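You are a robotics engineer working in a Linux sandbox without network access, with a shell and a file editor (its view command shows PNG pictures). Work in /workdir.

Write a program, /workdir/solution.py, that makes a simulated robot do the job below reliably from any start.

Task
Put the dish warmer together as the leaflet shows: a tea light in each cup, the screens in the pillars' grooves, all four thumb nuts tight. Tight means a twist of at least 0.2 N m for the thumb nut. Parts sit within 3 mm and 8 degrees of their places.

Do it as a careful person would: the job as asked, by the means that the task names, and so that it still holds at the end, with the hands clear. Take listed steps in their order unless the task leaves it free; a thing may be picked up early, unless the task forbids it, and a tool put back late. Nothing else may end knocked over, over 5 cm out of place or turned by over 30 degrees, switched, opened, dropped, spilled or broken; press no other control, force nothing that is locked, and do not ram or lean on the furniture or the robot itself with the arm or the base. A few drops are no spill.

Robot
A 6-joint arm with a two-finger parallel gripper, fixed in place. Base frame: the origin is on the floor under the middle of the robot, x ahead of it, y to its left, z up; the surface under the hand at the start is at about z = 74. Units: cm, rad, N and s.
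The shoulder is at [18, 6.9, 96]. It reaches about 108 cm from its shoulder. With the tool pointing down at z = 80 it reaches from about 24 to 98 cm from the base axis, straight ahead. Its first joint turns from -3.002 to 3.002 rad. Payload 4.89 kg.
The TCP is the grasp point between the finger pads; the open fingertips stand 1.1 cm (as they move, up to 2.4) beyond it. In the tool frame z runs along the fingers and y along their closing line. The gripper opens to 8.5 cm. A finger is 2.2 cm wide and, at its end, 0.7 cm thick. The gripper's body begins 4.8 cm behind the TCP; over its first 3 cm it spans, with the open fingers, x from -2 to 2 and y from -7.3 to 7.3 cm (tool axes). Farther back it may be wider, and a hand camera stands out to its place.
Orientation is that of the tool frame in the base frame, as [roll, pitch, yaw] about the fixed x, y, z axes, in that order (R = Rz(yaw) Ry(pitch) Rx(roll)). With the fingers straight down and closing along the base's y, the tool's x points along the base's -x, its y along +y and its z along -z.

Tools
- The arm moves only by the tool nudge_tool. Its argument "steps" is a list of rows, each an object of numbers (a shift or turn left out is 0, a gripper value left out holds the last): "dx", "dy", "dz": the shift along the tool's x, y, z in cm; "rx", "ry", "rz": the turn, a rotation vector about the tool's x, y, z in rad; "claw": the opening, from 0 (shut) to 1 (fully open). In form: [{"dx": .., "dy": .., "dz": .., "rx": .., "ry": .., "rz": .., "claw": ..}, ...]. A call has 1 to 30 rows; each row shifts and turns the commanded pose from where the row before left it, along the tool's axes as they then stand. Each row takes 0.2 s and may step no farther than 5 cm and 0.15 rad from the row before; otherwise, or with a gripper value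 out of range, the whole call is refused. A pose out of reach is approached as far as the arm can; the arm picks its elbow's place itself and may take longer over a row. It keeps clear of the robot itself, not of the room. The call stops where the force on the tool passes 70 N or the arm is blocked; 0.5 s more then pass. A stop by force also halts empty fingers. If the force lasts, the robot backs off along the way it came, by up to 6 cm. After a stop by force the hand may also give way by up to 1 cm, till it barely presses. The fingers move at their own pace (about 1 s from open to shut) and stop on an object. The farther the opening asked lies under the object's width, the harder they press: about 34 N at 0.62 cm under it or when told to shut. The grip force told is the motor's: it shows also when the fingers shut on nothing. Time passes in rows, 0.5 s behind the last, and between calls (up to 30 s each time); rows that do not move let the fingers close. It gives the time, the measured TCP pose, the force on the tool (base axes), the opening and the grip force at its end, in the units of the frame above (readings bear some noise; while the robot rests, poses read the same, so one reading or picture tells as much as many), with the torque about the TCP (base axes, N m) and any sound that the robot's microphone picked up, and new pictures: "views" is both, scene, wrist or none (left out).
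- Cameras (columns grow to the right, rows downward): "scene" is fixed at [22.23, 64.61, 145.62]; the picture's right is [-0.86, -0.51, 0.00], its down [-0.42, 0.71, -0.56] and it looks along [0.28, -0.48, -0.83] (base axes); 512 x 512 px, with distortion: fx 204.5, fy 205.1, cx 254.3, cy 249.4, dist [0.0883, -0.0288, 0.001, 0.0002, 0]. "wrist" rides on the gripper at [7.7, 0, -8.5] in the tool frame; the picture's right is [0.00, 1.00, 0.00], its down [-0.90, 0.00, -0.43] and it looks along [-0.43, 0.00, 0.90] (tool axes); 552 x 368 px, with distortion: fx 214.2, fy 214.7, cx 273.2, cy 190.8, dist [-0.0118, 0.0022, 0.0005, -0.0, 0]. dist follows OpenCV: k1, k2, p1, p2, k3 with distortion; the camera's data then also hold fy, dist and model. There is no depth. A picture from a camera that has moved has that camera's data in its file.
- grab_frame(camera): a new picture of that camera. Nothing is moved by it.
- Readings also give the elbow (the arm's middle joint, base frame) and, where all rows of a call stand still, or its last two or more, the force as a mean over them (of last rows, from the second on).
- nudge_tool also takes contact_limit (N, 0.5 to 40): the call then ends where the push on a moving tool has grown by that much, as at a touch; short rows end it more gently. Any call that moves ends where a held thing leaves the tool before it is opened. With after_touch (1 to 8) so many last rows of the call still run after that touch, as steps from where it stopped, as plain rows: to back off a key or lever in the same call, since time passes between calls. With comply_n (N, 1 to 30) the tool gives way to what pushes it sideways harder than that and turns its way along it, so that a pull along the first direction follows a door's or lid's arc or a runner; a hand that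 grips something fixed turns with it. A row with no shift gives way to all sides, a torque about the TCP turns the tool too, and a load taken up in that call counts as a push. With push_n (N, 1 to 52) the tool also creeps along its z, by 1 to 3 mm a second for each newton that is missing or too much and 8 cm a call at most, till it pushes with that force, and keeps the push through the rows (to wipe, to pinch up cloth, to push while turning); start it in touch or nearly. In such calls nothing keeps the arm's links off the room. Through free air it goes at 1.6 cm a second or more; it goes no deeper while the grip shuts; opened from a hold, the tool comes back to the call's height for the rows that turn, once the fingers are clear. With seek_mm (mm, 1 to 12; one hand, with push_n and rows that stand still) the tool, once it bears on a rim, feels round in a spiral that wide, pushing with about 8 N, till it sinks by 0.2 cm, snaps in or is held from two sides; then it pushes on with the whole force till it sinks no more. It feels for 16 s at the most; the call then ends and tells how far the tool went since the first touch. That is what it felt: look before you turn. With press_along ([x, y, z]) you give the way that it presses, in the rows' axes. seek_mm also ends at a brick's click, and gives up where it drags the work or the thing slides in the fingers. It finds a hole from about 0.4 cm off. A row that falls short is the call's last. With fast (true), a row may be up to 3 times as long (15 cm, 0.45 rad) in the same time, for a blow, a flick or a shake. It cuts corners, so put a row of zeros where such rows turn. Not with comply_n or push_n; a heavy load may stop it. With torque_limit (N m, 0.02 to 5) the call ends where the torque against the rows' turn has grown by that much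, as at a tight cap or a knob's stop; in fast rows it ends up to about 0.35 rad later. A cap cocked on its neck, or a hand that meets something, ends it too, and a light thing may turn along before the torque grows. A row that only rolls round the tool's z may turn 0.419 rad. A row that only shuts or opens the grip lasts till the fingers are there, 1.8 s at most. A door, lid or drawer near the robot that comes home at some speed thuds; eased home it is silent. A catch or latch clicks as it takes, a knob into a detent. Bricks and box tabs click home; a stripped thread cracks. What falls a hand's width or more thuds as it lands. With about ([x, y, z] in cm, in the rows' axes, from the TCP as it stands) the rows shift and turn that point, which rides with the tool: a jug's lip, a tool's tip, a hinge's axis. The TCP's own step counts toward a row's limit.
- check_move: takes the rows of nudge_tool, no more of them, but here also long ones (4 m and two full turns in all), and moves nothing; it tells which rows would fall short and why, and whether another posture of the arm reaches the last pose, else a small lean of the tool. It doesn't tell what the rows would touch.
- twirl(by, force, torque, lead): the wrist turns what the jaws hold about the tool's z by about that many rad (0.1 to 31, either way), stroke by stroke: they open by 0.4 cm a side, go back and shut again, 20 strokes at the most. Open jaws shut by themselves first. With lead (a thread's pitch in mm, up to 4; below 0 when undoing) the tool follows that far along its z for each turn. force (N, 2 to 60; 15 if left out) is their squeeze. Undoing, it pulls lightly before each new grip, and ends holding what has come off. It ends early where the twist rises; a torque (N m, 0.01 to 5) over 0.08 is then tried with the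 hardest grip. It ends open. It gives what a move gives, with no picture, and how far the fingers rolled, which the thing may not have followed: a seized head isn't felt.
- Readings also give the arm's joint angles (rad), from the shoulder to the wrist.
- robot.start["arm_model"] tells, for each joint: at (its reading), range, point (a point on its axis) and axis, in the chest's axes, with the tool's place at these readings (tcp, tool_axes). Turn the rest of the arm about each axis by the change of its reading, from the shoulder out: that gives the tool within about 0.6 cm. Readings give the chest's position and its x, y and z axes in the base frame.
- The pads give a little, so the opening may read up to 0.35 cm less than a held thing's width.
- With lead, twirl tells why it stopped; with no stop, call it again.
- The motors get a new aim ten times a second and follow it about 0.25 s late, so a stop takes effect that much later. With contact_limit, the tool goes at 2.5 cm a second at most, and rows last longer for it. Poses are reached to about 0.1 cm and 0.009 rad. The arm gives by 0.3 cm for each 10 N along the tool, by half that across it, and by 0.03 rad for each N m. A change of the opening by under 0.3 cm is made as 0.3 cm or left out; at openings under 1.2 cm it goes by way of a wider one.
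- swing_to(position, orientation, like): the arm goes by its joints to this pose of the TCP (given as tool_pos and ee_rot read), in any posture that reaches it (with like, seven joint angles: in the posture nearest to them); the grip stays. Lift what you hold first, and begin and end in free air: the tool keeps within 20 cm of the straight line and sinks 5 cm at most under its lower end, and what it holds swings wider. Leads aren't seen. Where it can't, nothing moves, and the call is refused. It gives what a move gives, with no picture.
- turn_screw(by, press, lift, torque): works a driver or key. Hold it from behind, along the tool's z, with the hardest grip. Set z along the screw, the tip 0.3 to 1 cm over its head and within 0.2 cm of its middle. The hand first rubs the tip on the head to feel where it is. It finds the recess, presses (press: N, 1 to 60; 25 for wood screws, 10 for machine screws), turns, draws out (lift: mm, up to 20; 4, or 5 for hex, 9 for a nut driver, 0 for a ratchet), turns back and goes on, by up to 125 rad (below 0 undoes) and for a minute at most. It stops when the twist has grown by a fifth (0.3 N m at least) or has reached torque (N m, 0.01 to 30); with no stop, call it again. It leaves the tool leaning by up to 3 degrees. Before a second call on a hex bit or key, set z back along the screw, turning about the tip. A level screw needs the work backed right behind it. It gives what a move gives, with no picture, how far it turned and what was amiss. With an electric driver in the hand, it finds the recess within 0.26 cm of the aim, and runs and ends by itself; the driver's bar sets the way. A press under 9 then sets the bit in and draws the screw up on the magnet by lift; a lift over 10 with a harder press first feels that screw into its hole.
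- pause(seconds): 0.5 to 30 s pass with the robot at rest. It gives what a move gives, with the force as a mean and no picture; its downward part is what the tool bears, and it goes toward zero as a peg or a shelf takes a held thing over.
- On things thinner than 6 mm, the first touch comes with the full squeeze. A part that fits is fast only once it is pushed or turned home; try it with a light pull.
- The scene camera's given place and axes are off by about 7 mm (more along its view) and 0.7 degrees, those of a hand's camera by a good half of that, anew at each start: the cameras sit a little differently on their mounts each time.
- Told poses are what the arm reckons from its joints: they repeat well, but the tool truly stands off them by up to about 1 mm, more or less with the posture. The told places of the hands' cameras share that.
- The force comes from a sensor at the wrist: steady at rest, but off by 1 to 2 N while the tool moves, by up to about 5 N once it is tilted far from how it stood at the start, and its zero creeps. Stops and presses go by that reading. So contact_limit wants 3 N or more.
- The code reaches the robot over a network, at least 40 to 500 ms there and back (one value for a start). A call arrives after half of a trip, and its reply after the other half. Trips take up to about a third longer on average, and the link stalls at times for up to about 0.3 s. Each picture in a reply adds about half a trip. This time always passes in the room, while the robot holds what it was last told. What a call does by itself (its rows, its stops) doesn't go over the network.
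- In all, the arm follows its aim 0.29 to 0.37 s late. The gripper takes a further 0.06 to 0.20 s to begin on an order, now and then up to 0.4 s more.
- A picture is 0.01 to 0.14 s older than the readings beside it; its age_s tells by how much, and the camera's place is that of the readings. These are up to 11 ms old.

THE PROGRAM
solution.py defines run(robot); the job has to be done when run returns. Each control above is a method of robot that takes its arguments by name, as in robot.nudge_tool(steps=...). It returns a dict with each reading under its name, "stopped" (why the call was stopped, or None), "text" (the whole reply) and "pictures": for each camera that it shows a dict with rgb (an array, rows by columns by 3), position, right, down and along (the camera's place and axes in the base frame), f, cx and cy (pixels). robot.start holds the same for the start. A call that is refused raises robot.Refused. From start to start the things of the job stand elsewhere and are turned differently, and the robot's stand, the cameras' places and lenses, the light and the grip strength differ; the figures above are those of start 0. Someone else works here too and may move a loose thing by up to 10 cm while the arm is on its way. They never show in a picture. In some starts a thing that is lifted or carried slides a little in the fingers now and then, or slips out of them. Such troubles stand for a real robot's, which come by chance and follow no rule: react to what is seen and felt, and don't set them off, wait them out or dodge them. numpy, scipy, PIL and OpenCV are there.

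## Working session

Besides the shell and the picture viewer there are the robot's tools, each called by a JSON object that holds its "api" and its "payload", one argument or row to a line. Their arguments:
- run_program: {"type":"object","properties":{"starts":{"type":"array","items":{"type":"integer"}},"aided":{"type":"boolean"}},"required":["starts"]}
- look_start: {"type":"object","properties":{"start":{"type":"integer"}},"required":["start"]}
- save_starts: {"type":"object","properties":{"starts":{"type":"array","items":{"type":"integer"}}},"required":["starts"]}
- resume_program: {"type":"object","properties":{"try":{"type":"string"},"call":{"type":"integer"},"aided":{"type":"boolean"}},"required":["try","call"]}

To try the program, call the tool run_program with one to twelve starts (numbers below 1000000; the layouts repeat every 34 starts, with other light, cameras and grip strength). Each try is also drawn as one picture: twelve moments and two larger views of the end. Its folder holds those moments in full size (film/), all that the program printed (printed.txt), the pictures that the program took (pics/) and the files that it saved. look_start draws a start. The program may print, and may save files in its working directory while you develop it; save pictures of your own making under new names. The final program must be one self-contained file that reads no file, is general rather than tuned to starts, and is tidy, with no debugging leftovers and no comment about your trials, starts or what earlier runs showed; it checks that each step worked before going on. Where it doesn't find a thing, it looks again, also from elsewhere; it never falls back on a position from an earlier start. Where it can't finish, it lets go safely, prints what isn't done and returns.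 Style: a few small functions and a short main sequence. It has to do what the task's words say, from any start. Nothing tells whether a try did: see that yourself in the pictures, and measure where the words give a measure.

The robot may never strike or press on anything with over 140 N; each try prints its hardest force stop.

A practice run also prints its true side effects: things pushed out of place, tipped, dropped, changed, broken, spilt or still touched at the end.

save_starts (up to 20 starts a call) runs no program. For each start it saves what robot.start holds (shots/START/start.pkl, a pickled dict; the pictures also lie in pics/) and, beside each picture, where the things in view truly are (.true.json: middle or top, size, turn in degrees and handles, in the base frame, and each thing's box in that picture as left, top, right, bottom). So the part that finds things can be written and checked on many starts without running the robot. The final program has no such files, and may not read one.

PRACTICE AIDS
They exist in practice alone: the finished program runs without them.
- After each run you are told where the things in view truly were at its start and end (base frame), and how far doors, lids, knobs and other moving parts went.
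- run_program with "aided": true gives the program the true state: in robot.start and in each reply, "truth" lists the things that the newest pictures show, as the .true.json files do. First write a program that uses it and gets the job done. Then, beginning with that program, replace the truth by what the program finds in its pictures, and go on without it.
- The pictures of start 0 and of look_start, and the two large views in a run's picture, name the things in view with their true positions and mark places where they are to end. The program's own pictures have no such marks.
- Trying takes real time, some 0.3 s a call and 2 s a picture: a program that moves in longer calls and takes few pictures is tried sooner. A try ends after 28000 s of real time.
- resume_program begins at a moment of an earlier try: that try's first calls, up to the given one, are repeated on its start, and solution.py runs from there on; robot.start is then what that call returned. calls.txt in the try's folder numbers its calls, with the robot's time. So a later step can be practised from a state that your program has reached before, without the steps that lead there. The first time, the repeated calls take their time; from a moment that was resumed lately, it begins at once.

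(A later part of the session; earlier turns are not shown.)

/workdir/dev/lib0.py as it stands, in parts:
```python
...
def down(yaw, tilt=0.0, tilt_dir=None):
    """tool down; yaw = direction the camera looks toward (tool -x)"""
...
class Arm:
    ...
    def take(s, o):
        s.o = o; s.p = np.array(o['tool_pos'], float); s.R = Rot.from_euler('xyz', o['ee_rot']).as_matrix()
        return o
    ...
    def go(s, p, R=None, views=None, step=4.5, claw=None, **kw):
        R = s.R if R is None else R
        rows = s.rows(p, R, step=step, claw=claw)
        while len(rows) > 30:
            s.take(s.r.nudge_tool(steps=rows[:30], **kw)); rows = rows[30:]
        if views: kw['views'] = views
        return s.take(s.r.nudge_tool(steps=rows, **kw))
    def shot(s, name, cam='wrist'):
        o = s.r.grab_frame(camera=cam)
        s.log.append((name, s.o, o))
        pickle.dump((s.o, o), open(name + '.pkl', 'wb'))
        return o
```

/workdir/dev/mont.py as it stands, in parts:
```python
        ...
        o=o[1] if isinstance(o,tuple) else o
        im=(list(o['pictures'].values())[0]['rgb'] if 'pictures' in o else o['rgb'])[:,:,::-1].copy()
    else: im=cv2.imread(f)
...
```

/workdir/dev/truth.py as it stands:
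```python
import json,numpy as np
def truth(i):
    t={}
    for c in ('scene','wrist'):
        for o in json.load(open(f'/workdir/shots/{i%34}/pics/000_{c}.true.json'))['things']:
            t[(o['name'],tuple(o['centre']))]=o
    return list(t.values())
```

View /workdir/dev/out/b.jpg

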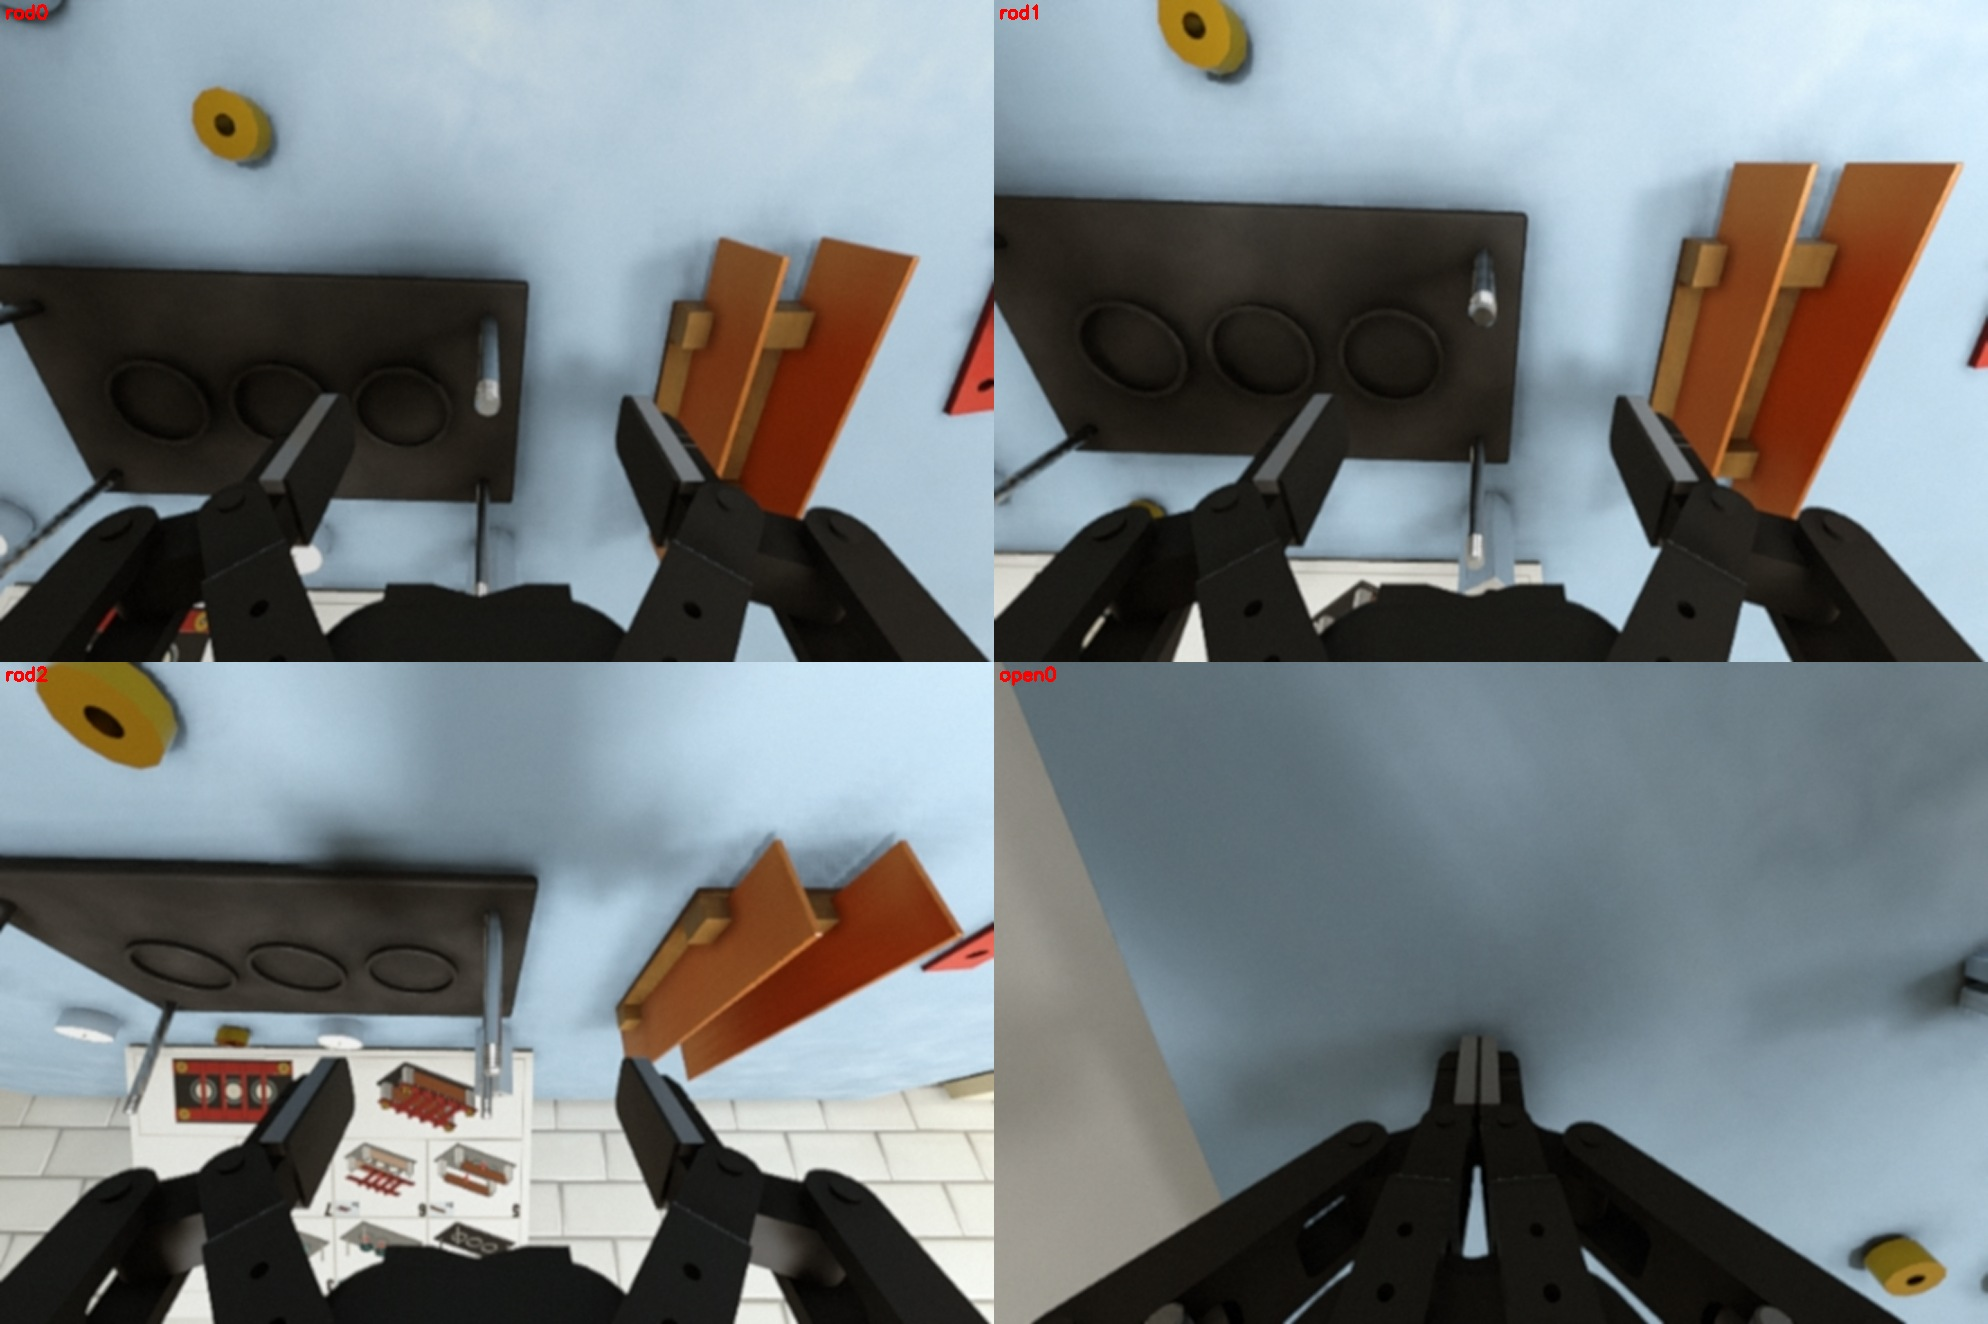

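```bash
cd /workdir && cat > dev/vis0.py <<'E'
import math, pickle, cv2, numpy as np
from scipy.spatial.transform import Rotation as Rot
class View:
    def __init__(s, pic):
        s.pic = pic; s.rgb = pic['rgb']; s.img = np.sqrt(s.rgb.astype(np.float32)+4)*16
        s.R0 = np.array([pic['right'], pic['down'], pic['along']]).T; s.c0 = np.array(pic['position'])
        s.K = np.array([[pic['f'],0,pic['cx']],[0,pic['fy'],pic['cy']],[0,0,1.]]); s.dist=np.array(pic['dist'],float); s.set(np.zeros(6))
        s.img = s.rgb.astype(np.float32)
    def set(s, m):
        s.c = s.c0 + s.R0 @ m[:3]; s.R = s.R0 @ Rot.from_rotvec(m[3:6]).as_matrix(); return s
    def project(s, X):
        q = (X - s.c) @ s.R; z=np.maximum(q[..., 2],1e-3); x, y = q[..., 0]/z, q[..., 1]/z; k1,k2,p1,p2,k3 = s.dist; r = np.minimum(x*x+y*y,4); g = 1+r*(k1+r*(k2+r*k3))
        return np.stack([s.K[0,0]*(x*g+2*p1*x*y+p2*(r+2*x*x))+s.K[0,2], s.K[1,1]*(y*g+p1*(r+2*y*y)+2*p2*x*y)+s.K[1,2]], -1)
    def ground(s, uv, z):
        n = cv2.undistortPoints(np.array(uv,float).reshape(-1,1,2), s.K, s.dist).reshape(-1,2)
        d = np.c_[n, np.ones(len(n))] @ s.R.T
        return s.c + d*((z-s.c[2])/d[:,2])[:,None]
    def ortho(s, c, yaw, z, w, h, res):
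        gx, gy = np.meshgrid(np.arange(-w/2, w/2+1e-6, res), -np.arange(-h/2, h/2+1e-6, res))
        X = np.stack([c[0]+gx*math.cos(yaw)-gy*math.sin(yaw), c[1]+gx*math.sin(yaw)+gy*math.cos(yaw), 0*gx+z], -1)
        uv = s.project(X).astype(np.float32)
        return cv2.remap(s.rgb, uv[...,0], uv[...,1], cv2.INTER_CUBIC)
def load(f):
    o = pickle.load(open(f,'rb')); v = View(o[1]['pictures']['wrist']); v.o=o[0]; return v
def line(a,b,n):
    a,b=np.array(a,float),np.array(b,float); t=(np.arange(n)+.5)/n
    return np.c_[a+(b-a)*t[:,None], np.tile((b-a)/np.linalg.norm(b-a),(n,1))]
def circle(c,r,n):
    t=np.arange(n)*2*np.pi/n; z=0*t
    return np.c_[c[0]+r*np.cos(t),c[1]+r*np.sin(t),c[2]+z,-np.sin(t),np.cos(t),z]
def place(E,x,y,yaw,z=0):
    R=Rot.from_euler('z',yaw).as_matrix(); return np.c_[E[:,:3]@R.T+[x,y,z],E[:,3:]@R.T]
def edges(v,E):
    uv=v.project(E[:,:3]); t=v.project(E[:,:3]+0.01*E[:,3:])-uv; t/=np.linalg.norm(t,axis=1)[:,None]+1e-12
    return uv,np.c_[t[:,1],-t[:,0]]
def search(v,uv,n,reach):
    s=np.arange(-reach-1.5,reach+1.51,0.25); t=np.c_[-n[:,1],n[:,0]]
    prof=0
    for k in (-1,0,1):
        q=(uv[:,None]+n[:,None]*s[None,:,None]+k*t[:,None]).astype(np.float32)
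        prof=prof+cv2.remap(v.img,q[...,0],q[...,1],cv2.INTER_CUBIC,borderMode=cv2.BORDER_REPLICATE)/3
    g=np.linalg.norm(prof[:,4:]-prof[:,:-4],axis=2); s=s[2:-2]
    pk=np.zeros_like(g); pk[:,1:-1]=np.where((g[:,1:-1]>=g[:,2:])&(g[:,1:-1]>g[:,:-2]),g[:,1:-1],0)
    i=np.clip(np.argmax(pk*np.exp(-0.5*(s/reach)**2),1),1,len(s)-2); r=np.arange(len(g))
    a,b,c=g[r,i-1],g[r,i],g[r,i+1]; off=s[i]+0.25*np.clip(0.5*(a-c)/np.minimum(a-2*b+c,-1e-6),-1,1)
    h,w=v.img.shape[:2]; ok=(uv[:,0]>3)&(uv[:,0]<w-4)&(uv[:,1]>3)&(uv[:,1]<h-4)&~((uv[:,1]>212)&(abs(uv[:,0]-272)>55))&(uv[:,1]<315)
    return off,pk[r,i]*ok
def fit(model,x,sig,reaches,verbose=True):
    x=np.array(x,float); x0=x.copy(); sig=np.array(sig,float)
    def pred(x):
        return [(v,)+edges(v,E) for v,E in model(x)]
    for reach in reaches:
        P=pred(x); found=[search(v,uv,n,reach) for v,uv,n in P]
        off=np.concatenate([f[0] for f in found]); g=np.concatenate([f[1] for f in found]); uv=np.vstack([p[1] for p in P]); n=np.vstack([p[2] for p in P])
        J=np.stack([((np.vstack([p[1] for p in pred(x+1e-4*e)])-uv)*n).sum(1)/1e-4 for e in np.eye(len(x))],1)
        J[np.abs(J).max(1)>3000]=0
        w0=np.minimum(g/12,1)**2; d=np.zeros(len(x))
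        for it in range(8):
            r=off-J@d; w=w0/(1+(r/max(0.4,reach/(1+it)))**2)**2
            H=J.T@(w[:,None]*J)/0.09+np.diag(sig**-2.); d=np.linalg.solve(H,J.T@(w*off)/0.09+(x0-x)/sig**2)
        x=x+d
    r=off-J@d
    if verbose: print('rms',np.sqrt((w*r*r).sum()/w.sum()).round(3),'inl',(w.sum()/w0.sum()).round(2),'n',int(w0.sum()))
    return x,np.sqrt(np.diag(np.linalg.inv(H))),r,w
def overlay(v,E,sc=4,pad=12,box=None):
    uv=v.project(E[:,:3]); h,w=v.rgb.shape[:2]
    x0,y0=np.clip(uv.min(0)-pad,0,[w-2,h-2]).astype(int); x1,y1=np.clip(uv.max(0)+pad,2,[w,h]).astype(int)
    if box: x0,y0,x1,y1=box
    im=cv2.resize(v.rgb[y0:y1,x0:x1,::-1],None,fx=sc,fy=sc,interpolation=cv2.INTER_CUBIC)
    for p in uv: cv2.circle(im,tuple(np.clip(((p-[x0,y0]+.5)*sc-.5),-1e4,1e4).round().astype(int).tolist()),1,(0,255,0),-1)
    return im
def tile(ims,cols,out):
    h=max(i.shape[0] for i in ims); w=max(i.shape[1] for i in ims)
    ims=[cv2.copyMakeBorder(i,0,h-i.shape[0],0,w-i.shape[1],0) for i in ims]
    while len(ims)%cols: ims.append(np.zeros_like(ims[0]))
    cv2.imwrite(out,np.vstack([np.hstack(ims[r:r+cols]) for r in range(0,len(ims),cols)]),[1,93] if out.endswith('jpg') else [])
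E
cat > dev/m1.py <<'E'
import sys; sys.path.insert(0,'dev')
from vis0 import *
np.set_printoptions(precision=4,suppress=True,linewidth=150)
V=[load(f'runs/005_start0/cal{k}.pkl') for k in range(8)]+[load(f'runs/005_start0/rod{k}.pkl') for k in range(3)]+[load(f'runs/004_start0/{k}.pkl') for k in ('b0','b1','b2')]
def plate(v,x,y,yaw,z0,th,L=13.5,W=7.5):
    c=Rot.from_euler('z',-yaw).apply(v.c-[x,y,0]); E=[]
    for s in (1,-1):
        z=z0+(0 if s*c[0]>L else th); E.append(line([s*L,-W+.4,z],[s*L,W-.4,z],25))
        z=z0+(0 if s*c[1]>W else th); E.append(line([-L+.4,s*W,z],[L-.4,s*W,z],40))
    return place(np.vstack(E),x,y,yaw)
def model(x):
    return [(v.set(x[:6]),plate(v,*x[6:])) for v in V]
x,sd,r,w=fit(model,[0]*6+[62.7,16,np.radians(-92),74,0.6,13.5,7.5],[.5]*3+[.01]*3+[1,1,.1,1,.3,.3,.3],[12,8,5,3,2,1.5,1.5])
print(x,sd,np.degrees(x[8]),sep='\n'); np.save('dev/m0.npy',x)
print([(float(np.sqrt((w*r*r).reshape(len(V),-1).sum(1)/w.reshape(len(V),-1).sum(1))[k].round(2))) for k in range(len(V))])
model(x)
ims=[]
for z,vs in ((74.9,(0,6)),(83.1,(5,7))):
  for k in vs:
    im=V[k].ortho(x[6:8],x[8],z,30,16,0.03)[:,:,::-1]; im=(255*(im/255.)**0.6).astype(np.uint8)
    for sx in (1,-1):
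        for sy in (1,-1): cv2.circle(im,(int((15+sx*11.5)/.03),int((8+sy*5.4)/.03)),int(.4/.03),(0,255,0),1)
    for cx in (-6,0,6): cv2.circle(im,(int((15+cx)/.03),int(8/.03)),int(2.4/.03),(0,255,0),1)
    ims.append(im)
tile(ims,2,'dev/out/a.jpg')
E
python3 dev/m1.py
```

```text
rms 0.136 inl 0.73 n 1441
[ 0.2313  0.4757 -0.0014  0.0054 -0.0003  0.001  62.8191 16.0588 -1.6102 74.2201  0.4958 13.4509  7.4575]
[0.0086 0.0124 0.016  0.0004 0.0003 0.0002 0.0018 0.0023 0.0003 0.0101 0.0201 0.0045 0.0029]
-92.25788386083633
[0.12, 0.13, 0.13, 0.11, 0.17, 0.34, 0.15, 0.13, 0.11, 0.12, 0.15, 0.11, 0.13, 0.12]
```

View /workdir/dev/out/a.jpg

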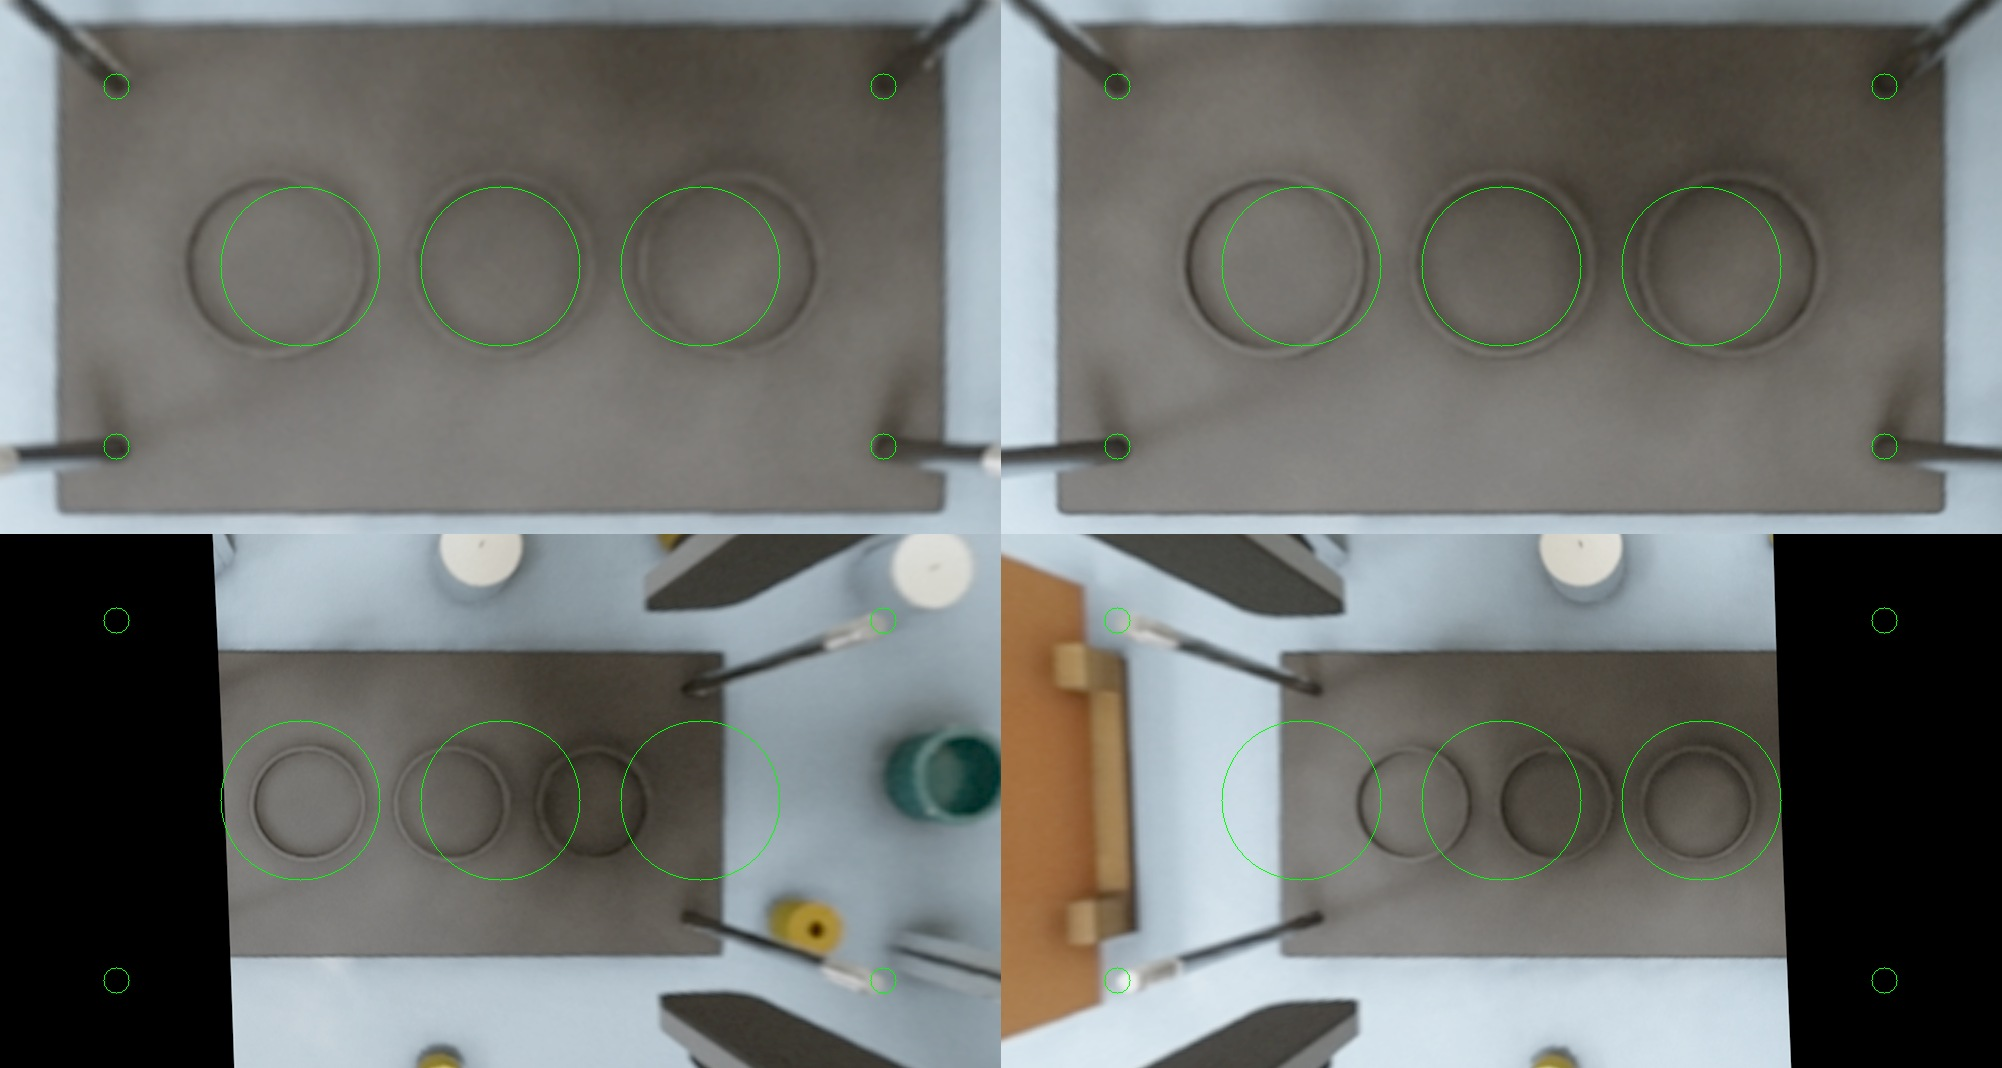

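```bash
cd /workdir && cat > dev/m2.py <<'E'
import sys; sys.path.insert(0,'dev')
from vis0 import *
np.set_printoptions(precision=4,suppress=True,linewidth=150)
exec(open('dev/m1.py').read().split('x,sd,r,w=')[0])
x0=np.load('dev/m0.npy')
for gam in (1,1.6,2.2):
    for v in V: v.img=(255*(v.rgb/255.)**gam).astype(np.float32)
    x,sd,r,w=fit(model,x0,[.5]*3+[.01]*3+[1,1,.1,1,.3,.3,.3],[2,1.5,1.5]); print(gam,x)
    x1=x0.copy(); x1[9]=74
    x,sd,r,w=fit(model,x1,[.5]*3+[.01]*3+[1,1,.1,.0001,.3,.3,.3],[3,2,1.5,1.5]); print(gam,x)
for v in V: v.img=v.rgb.astype(np.float32)
x1=x0.copy(); x1[9]=74
xb,sd,r,w=fit(model,x1,[.5]*3+[.01]*3+[1,1,.1,.0001,.3,.3,.3],[3,2,1.5,1.5]); model(xb); np.save('dev/m1.npy',xb)
def rods(x):
    out=[]
    for v in V:
        E=[]
        for sx in (1,-1):
            for sy in (1,-1):
                c=place(np.array([[sx*x[0],sy*x[1],0,0,0,1]]),*xb[6:9])[0,:3]; d=(c-v.c)[:2]; d/=np.linalg.norm(d); n=np.array([-d[1],d[0],0])
                C=circle([c[0],c[1],x[2]],x[3],16); E.append(C)
                for s in (1,-1):
                    E.append(line(c+s*n*x[3]+[0,0,x[2]-1.5],c+s*n*x[3]+[0,0,x[2]],5)); E.append(line(c+s*n*x[4]+[0,0,76],c+s*n*x[4]+[0,0,80.5],8))
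        out.append((v,np.vstack(E)))
    return out
x,sd,r,w=fit(rods,[11.5,5.4,83.1,.3,.3],[.3]*5,[2,1.5,1]); print('rods',x,sd)
ims=[]
for k,box in((8,(245,160,295,240)),(9,(245,125,295,195)),(10,(245,170,295,240)),(5,(140,175,210,230))):
    v,E=rods(x)[k]; ims.append(overlay(v,E,7,box=box)); 
def rings(x):
    E=np.vstack([circle([c*x[0],0,x[1]],x[2],40) for c in(-1,0,1)]+[circle([c*x[0],0,x[1]],x[3],40) for c in(-1,0,1)])
    return [(v,place(E,*xb[6:9])) for v in V[5:]]
for v in V: v.img=v.img*3
x,sd,r,w=fit(rings,[6.8,75,2.5,2.75],[.3]*4,[1.5,1,1]); print('rings',x,sd)
v,E=rings(x)[4]; ims.append(overlay(v,E[::2],7,box=(185,160,255,230)));ims[-1]=cv2.convertScaleAbs(ims[-1],alpha=3)
m=xb[:6]
L=lambda n:load(f'runs/004_start0/{n}.pkl').set(m)
def disc(views,c,z,rs,name):
    def mod(x): return [(v,np.vstack([circle(x[:3],r,40) for r in x[3:]])) for v in views]
    x,sd,r,w=fit(mod,[*c,z,*rs],[.3]*3+[.1]*len(rs),[4,2,1.5,1]); print(name,x,sd); return mod(x)
for v,E in disc([L(n) for n in('c1','c0','p0','p1','t1')],(37.7,-1.5),75.5,(2.4,2.0),'cup')[:1]: ims.append(overlay(v,E,5))
for v,E in disc([L(n) for n in('t1','n1','c0','p0')],(42.8,9.6),75.6,(1.9,),'tea')[:1]: ims.append(overlay(v,E,6))
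for v,E in disc([L(n) for n in('n1',)]+[V[8],V[9]],(48.8,16.8),75.5,(1.3,.35),'nut')[:1]: ims.append(overlay(v,E,8))
def pillar(x):
    cx,cy,yaw,z,r,hw,back,front,g,gd=x
    E=[circle([0,0,z],r,16),line([-back,-hw+.1,z],[-back,hw-.1,z],10)]
    for s in (1,-1): E+=[line([-back+.1,s*hw,z],[front-.1,s*hw,z],14),line([front,s*(g+.1),z],[front,s*(hw-.1),z],4),line([gd+.1,s*g,z],[front-.1,s*g,z],4)]
    E.append(line([gd,-g+.1,z],[gd,g-.1,z],2))
    return [(v,place(np.vstack(E),cx,cy,yaw)) for v in PV]
PV=[L('p0'),L('p1'),L('up2')]
for c,yaw in (((44.2,-11.9),-35),((46.8,-20.2),-70)):
    a=np.radians(yaw)
    x,sd,r,w=fit(pillar,[c[0]-.35*np.cos(a),c[1]-.35*np.sin(a),a,80.2,.42,1,1,1.7,.25,1],[.3,.3,.1,.3]+[.1]*6,[3,2,1.5,1]); print('pillar',x,sd)
    v,E=pillar(x)[1]; ims.append(overlay(v,E,8,8))
tile(ims,5,'dev/out/a.jpg')
def grate(x):
    cx,cy,yaw,zt,r,yo,yi,L_,b1,b2,bw,bz,bl,hx,hy=x; E=[]
    for s in (1,-1):
        for t in (1,-1):
            E+=[circle([t*hx,s*hy,zt],r,16),line([t*8.5,s*yo,zt],[t*13.2,s*yo,zt],12),line([t*8.5,s*yi,zt],[t*13.2,s*yi,zt],12),line([t*L_,s*4.2,zt],[t*L_,s*6.6,zt],8)]
            for b in (b1,b2): E+=[line([t*b+s*bw,-6,bz],[t*b+s*bw,6,bz],20),line([t*b-.2,s*bl,bz],[t*b+.2,s*bl,bz],2)]
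    return [(v,place(np.vstack(E),cx,cy,yaw)) for v in GV]
GV=[L('g0'),L('g1'),L('b2'),L('up')]
ims=[(GV[0].ortho((49.9,60.4),np.radians(9),z,30,16,0.03)[:,:,::-1]).copy() for z in (74.3,76.3)]
x,sd,r,w=fit(grate,[49.9,60.4,np.radians(9),74.3,.45,6.9,3.9,13.5,2.3,6.9,.4,76.3,6.9,11.5,5.4],[.3,.3,.05]+[.3]*12,[5,3,2,1.5,1]); print('grate',x,sd)
ims+=[overlay(v,E,3) for v,E in grate(x)[:2]]
tile(ims,2,'dev/out/b.jpg')
E
python3 dev/m2.py
```

```text
rms 0.137 inl 0.74 n 1433
1 [ 0.2298  0.4769  0.0011  0.0054 -0.0003  0.0011 62.8195 16.0578 -1.6103 74.2181  0.4954 13.4507  7.4575]
rms 0.136 inl 0.75 n 1398
1 [ 0.2248  0.3788  0.1933  0.0052 -0.0001  0.0011 62.8203 16.059  -1.6103 74.      0.4965 13.452   7.4586]
rms 0.136 inl 0.74 n 1414
1.6 [ 0.2326  0.4873  0.0134  0.0061 -0.0004  0.0011 62.8227 16.057  -1.6103 74.1997  0.5056 13.471   7.477 ]
rms 0.138 inl 0.75 n 1383
1.6 [ 0.2306  0.3973  0.1888  0.0059 -0.0003  0.0011 62.8229 16.0579 -1.6104 74.      0.5073 13.4731  7.4781]
rms 0.137 inl 0.74 n 1344
2.2 [ 0.2357  0.492   0.0308  0.0066 -0.0005  0.0012 62.8255 16.0559 -1.6105 74.1848  0.5044 13.4881  7.4941]
rms 0.139 inl 0.74 n 1318
2.2 [ 0.2333  0.4126  0.1824  0.0064 -0.0005  0.0013 62.8258 16.0568 -1.6106 74.      0.5178 13.4894  7.4946]
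rms 0.136 inl 0.75 n 1398
rms 0.272 inl 0.32 n 1097
rods [11.3968  5.4169 82.9689  0.3458  0.2506] [0.0027 0.002  0.007  0.0021 0.0021]
rms 0.237 inl 0.41 n 1855
rings [ 6.8001 75.0789  2.5115  2.7478] [0.0021 0.0031 0.0016 0.0017]
rms 0.246 inl 0.35 n 270
cup [37.6309 -1.4731 75.3012  2.2998  1.9561] [0.0037 0.003  0.0062 0.0031 0.0031]
rms 0.179 inl 0.54 n 120
tea [42.9591  9.5883 75.2249  1.8679] [0.0035 0.0037 0.0046 0.0025]
rms 0.16 inl 0.56 n 144
nut [48.7086 16.8659 75.4326  1.2827  0.385 ] [0.0045 0.0032 0.0073 0.0036 0.003 ]
rms 0.173 inl 0.63 n 198
pillar [ 44.0104 -11.7236  -0.6052  79.772    0.3944   0.9886   1.005    1.7139   0.2177   1.0165] [0.0105 0.0042 0.0033 0.0217 0.0044 0.0039 0.0081 0.0096 0.0065 0.0118]
rms 0.156 inl 0.69 n 135
pillar [ 46.8984 -19.8788  -1.2341  79.5568   0.4002   1.0005   1.036    1.6933   0.192    0.9936] [0.0158 0.0202 0.0048 0.0318 0.0061 0.0048 0.0106 0.0129 0.0118 0.0184]
rms 0.194 inl 0.54 n 983
grate [50.0109 60.4995  0.1579 74.067   0.4599  6.8751  4.103  13.469   2.2501  6.7464  0.4498 75.7607  6.4298 11.4621  5.481 ] [0.0028 0.0038 0.0002 0.0064 0.0036 0.0042 0.0044 0.0053 0.0026 0.0041 0.0021 0.0062 0.0067 0.0054 0.0056]
```

View /workdir/dev/out/a.jpg

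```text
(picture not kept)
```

View /workdir/dev/out/b.jpg

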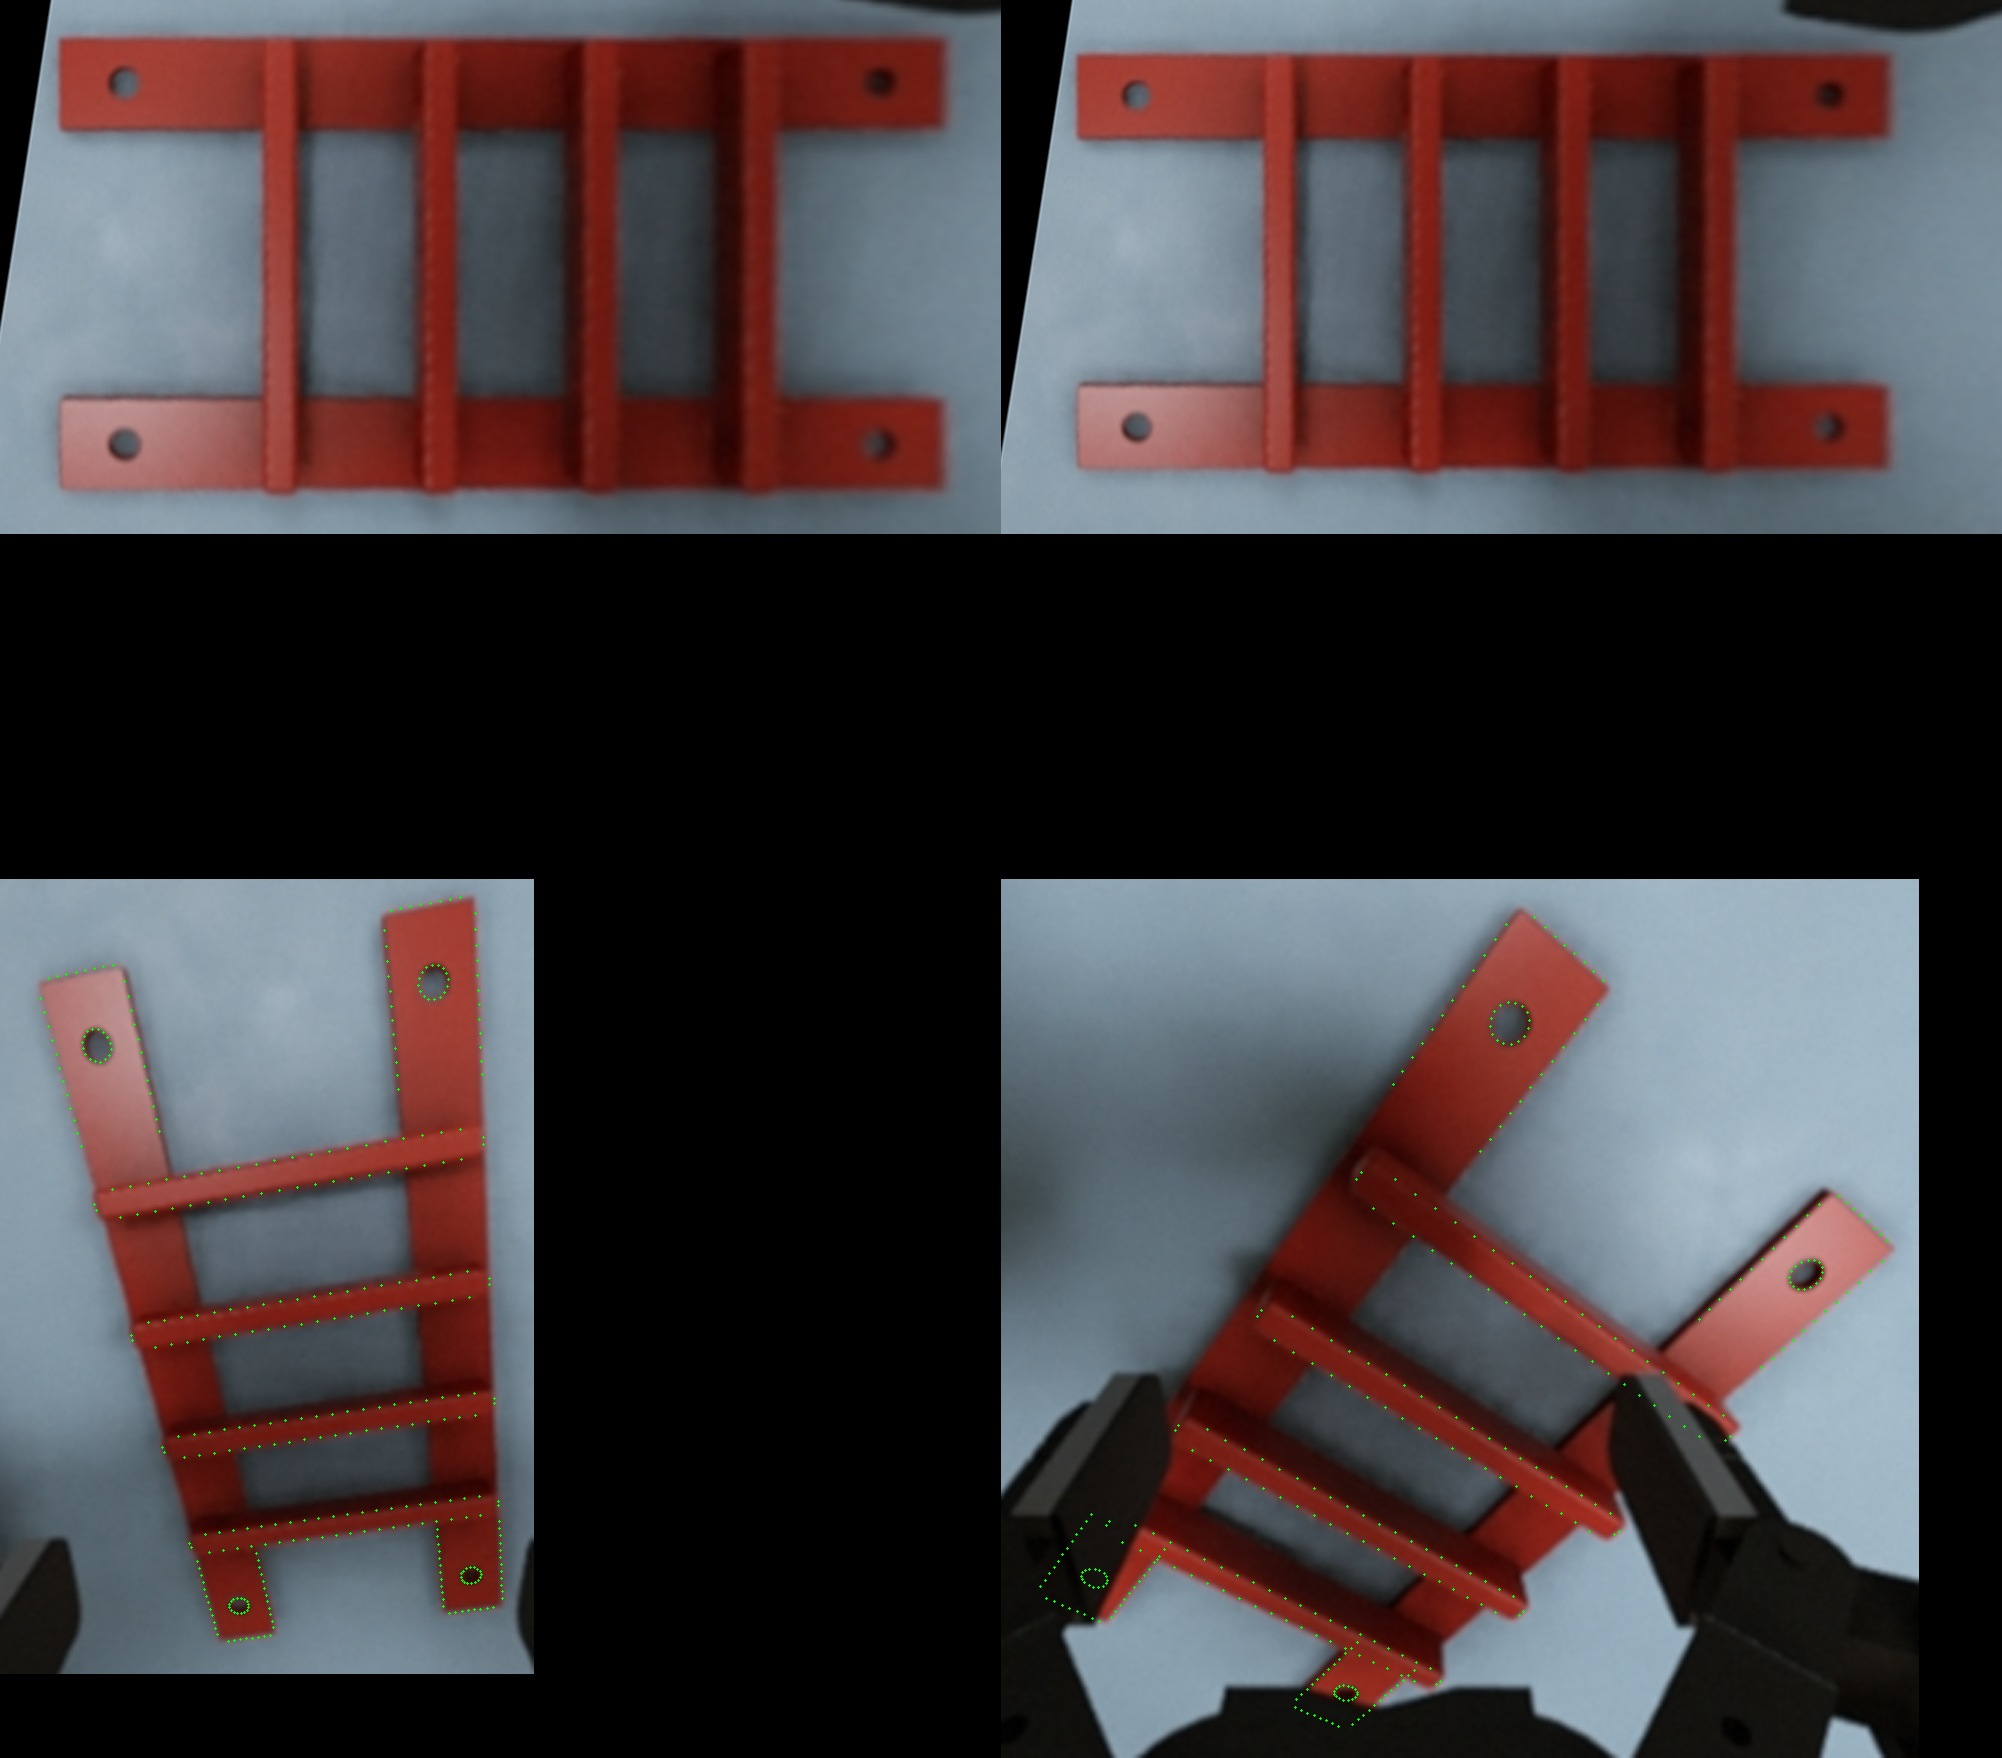

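```bash
cd /workdir && cat > dev/c1.py <<'E'
import sys; sys.path.insert(0,'dev')
from vis0 import *
from truth import *
np.set_printoptions(precision=2,suppress=True,linewidth=170)
import collections
S=collections.defaultdict(list)
def feat(rgb):
    l=np.log(rgb.astype(np.float32)+6); return np.stack([l[...,0]-l[...,2],l[...,1]-(l[...,0]+l[...,2])/2,l.mean(-1)],-1)
for i in range(34):
    s=pickle.load(open(f'shots/{i}/start.pkl','rb'))
    for cam in ('wrist','scene'):
        v=View(s['pictures'][cam]); F=feat(cv2.GaussianBlur(v.rgb,(0,0),0.7))
        m=(F[...,0]<-0.12)&(F[...,2]>4.3); t=np.median(F[m],0); S[cam+' table'].append(t)
        if cam=='scene': continue
        for o in json.load(open(f'shots/{i}/pics/000_wrist.true.json'))['things']:
            if 'box' not in o: continue
            c=o['centre']; n=o['name']; z=o['foot_top_z'][1]
            P={'candle cup':circle([c[0],c[1],z],1.6,8),'tea light':circle([c[0],c[1],75.5],.7,8),'thumb nut':circle([c[0],c[1],z],.75,8),'grooved pillar':circle([c[0],c[1],z],.7,8),'warmer base':circle([c[0],c[1],74.8],4.5,8),'wind screen':circle([c[0],c[1],78],.1,8)}.get(n)
            if n=='top grate': P=place(line([-12,5.4,74.3],[12,5.4,74.3],8),c[0],c[1],np.radians(o['yaw']))
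            uv=v.project(P[:,:3]).round().astype(int)
            if uv.min()<3 or uv[:,0].max()>548 or uv[:,1].max()>215: continue
            S[n].append(np.median(F[uv[:,1],uv[:,0]],0)-t)
for k,v in S.items(): print(k,len(v),*np.percentile(v,[0,10,50,90,100],axis=0).T,sep='  ')
for i in range(0,34,6):
    s=pickle.load(open(f'shots/{i}/start.pkl','rb')); p=s['pictures']['wrist']; R=Rot.from_euler('xyz',s['ee_rot']).as_matrix()
    print(p['f'],p['fy'],p['cx'],p['cy'],p['dist'].tolist(),R.T@(p['position']-s['tool_pos']),(R.T@p['along']).round(3).tolist())
E
python3 dev/c1.py
cat dev/lib0.py - > solution.py <<'E'

def run(robot):
    a = Arm(robot)
    def n(rows, **kw):
        o = a.take(robot.nudge_tool(steps=rows, **kw)); return o
    o = a.go([50, -38, 90], down(0))
    L = {}
    for k, d, m in (('dx', .025, 40), ('dz', .025, 40), ('dy', .025, 24), ('rx', .002, 20), ('ry', .002, 20)):
        L[k] = []
        for i in range(m):
            o = n([{k: d}]); L[k].append(o['tool_pos'] + o['ee_rot'] + o['joint angles'])
    pickle.dump(L, open('quant.pkl', 'wb'))
    a.go([50, 0, 105], down(0))
    a.go([48, 40, 112], down(0)); a.go([40, 45, 122], down(0.54)); a.shot('h0', 'scene')
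    a.go(a.p, down(2.1)); a.shot('h1', 'scene')
    a.go(a.p, down(2.1), claw=0.3); n([{'claw': .3}]); a.shot('h2', 'scene')
    print(robot.check_move(steps=[{'dx': 3}])['text'])
    print(robot.check_move(steps=[{'dx': -60, 'dy': 50}, {'rz': -3}])['text'])
E
```

```text
wrist table  34  [-0.26 -0.23 -0.19 -0.14 -0.13]  [0.01 0.02 0.03 0.04 0.05]  [4.88 4.98 5.09 5.19 5.27]
tea light  49  [0.19 0.24 0.29 0.32 0.34]  [-0.04 -0.01 -0.01  0.01  0.01]  [-0.04  0.1   0.32  0.38  0.46]
candle cup  48  [-0.96 -0.83 -0.59 -0.32  0.2 ]  [-0.02  0.27  0.39  0.52  0.63]  [-1.61 -1.23 -0.97 -0.58  0.53]
grooved pillar  51  [-0.01  0.11  0.22  0.28  0.3 ]  [-0.03 -0.02 -0.01  0.    0.01]  [-0.47 -0.22 -0.07  0.14  0.4 ]
thumb nut  31  [0.16 0.57 1.4  1.74 1.9 ]  [-0.03  0.07  0.3   0.4   0.42]  [-1.25 -1.07 -0.77 -0.16  0.33]
scene table  34  [-0.33 -0.26 -0.2  -0.16 -0.13]  [0.03 0.03 0.04 0.05 0.06]  [4.87 5.   5.13 5.24 5.3 ]
warmer base  5  [0.4  0.41 0.45 0.49 0.51]  [-0.01 -0.    0.    0.01  0.02]  [-1.62 -1.5  -1.19 -0.88 -0.86]
wind screen  3  [1.54 1.56 1.64 1.81 1.86]  [-0.03 -0.03 -0.03  0.07  0.1 ]  [-1.41 -1.4  -1.36 -1.09 -1.03]
214.2 214.7 273.2 190.8 [-0.0118, 0.0022, 0.0005, -0.0, 0.0] [ 7.68  0.03 -8.5 ] [-0.431, 0.0, 0.902]
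214.2 214.7 273.2 190.8 [-0.0118, 0.0022, 0.0005, -0.0, 0.0] [ 7.74  0.01 -8.52] [-0.431, -0.0, 0.902]
214.2 214.7 273.2 190.8 [-0.0118, 0.0022, 0.0005, -0.0, 0.0] [ 7.68 -0.06 -8.49] [-0.429, 0.001, 0.903]
214.2 214.7 273.2 190.8 [-0.0118, 0.0022, 0.0005, -0.0, 0.0] [ 7.64  0.   -8.5 ] [-0.431, -0.001, 0.902]
214.2 214.7 273.2 190.8 [-0.0118, 0.0022, 0.0005, -0.0, 0.0] [ 7.66 -0.04 -8.52] [-0.431, -0.001, 0.903]
214.2 214.7 273.2 190.8 [-0.0118, 0.0022, 0.0005, -0.0, 0.0] [ 7.69 -0.05 -8.46] [-0.431, 0.001, 0.902]
```

{"api": "run_program", "payload": {
  "starts": [0]
}}

```text
start 0: the program ran to its end; ended at 169 s after 156 calls; force stops 0; side effects: none; picture: runs/006_start0/film.png
truly, at the start (base frame, cm): warmer base middle [62.7, 16.0, 78.5], turned -92.0 degrees; candle cup middle [65.0, -24.1, 74.7], turned 19.0 degrees; tea light middle [42.8, 9.6, 74.9], turned -47.0 degrees; candle cup middle [37.7, -1.5, 74.7], turned -35.0 degrees; tea light middle [72.9, -7.0, 74.9], turned 76.0 degrees; candle cup middle [63.1, -8.7, 74.7], turned -75.0 degrees; tea light middle [74.7, 14.2, 74.9], turned -11.0 degrees; grooved pillar middle [75.4, 27.7, 77.1], turned -52.0 degrees; grooved pillar middle [44.2, -11.9, 77.1], turned -35.0 degrees; grooved pillar middle [46.8, -20.2, 77.1], turned -70.0 degrees; grooved pillar middle [54.1, -7.9, 77.1], turned 73.0 degrees; wind screen middle [64.0, 44.0, 76.9], turned 0.0 degrees; wind screen middle [64.0, 39.0, 76.9], turned 0.0 degrees; top grate middle [49.9, 60.4, 75.1], turned 9.0 degrees; thumb nut middle [48.8, 16.8, 74.7], turned 85.0 degrees; thumb nut middle [75.8, 3.6, 74.7], turned 165.0 degrees
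truly, at the end (base frame, cm): warmer base middle [62.7, 16.0, 78.5], turned -92.0 degrees; candle cup middle [65.0, -24.1, 74.7], turned 19.0 degrees; tea light middle [42.8, 9.6, 74.9], turned -47.0 degrees; candle cup middle [37.7, -1.5, 74.7], turned -35.0 degrees; candle cup middle [63.1, -8.7, 74.7], turned -75.0 degrees; grooved pillar middle [75.4, 27.7, 77.1], turned -52.0 degrees; grooved pillar middle [44.2, -11.9, 77.1], turned -35.0 degrees; grooved pillar middle [46.8, -20.2, 77.1], turned -70.0 degrees; grooved pillar middle [54.1, -7.9, 77.1], turned 73.0 degrees; wind screen middle [64.0, 44.0, 76.9], turned 0.0 degrees; wind screen middle [64.0, 39.0, 76.9], turned 0.0 degrees; top grate middle [49.9, 60.4, 75.1], turned 9.0 degrees; thumb nut middle [48.8, 16.8, 74.7], turned 85.0 degrees; thumb nut middle [75.8, 3.6, 74.7], turned 165.0 degrees; thumb nut middle [56.0, -1.3, 74.7], turned -133.0 degrees
every row is in reach
would fall short: row 1, 2 (row 1: joint 3 at its end (1 is at the shoulder); short by 7.9 cm and 0.0 rad; no clear posture reaches the last pose from here; it does with the tool turned by [0.209, 0.489, 0.0] rad about the base axes)
```

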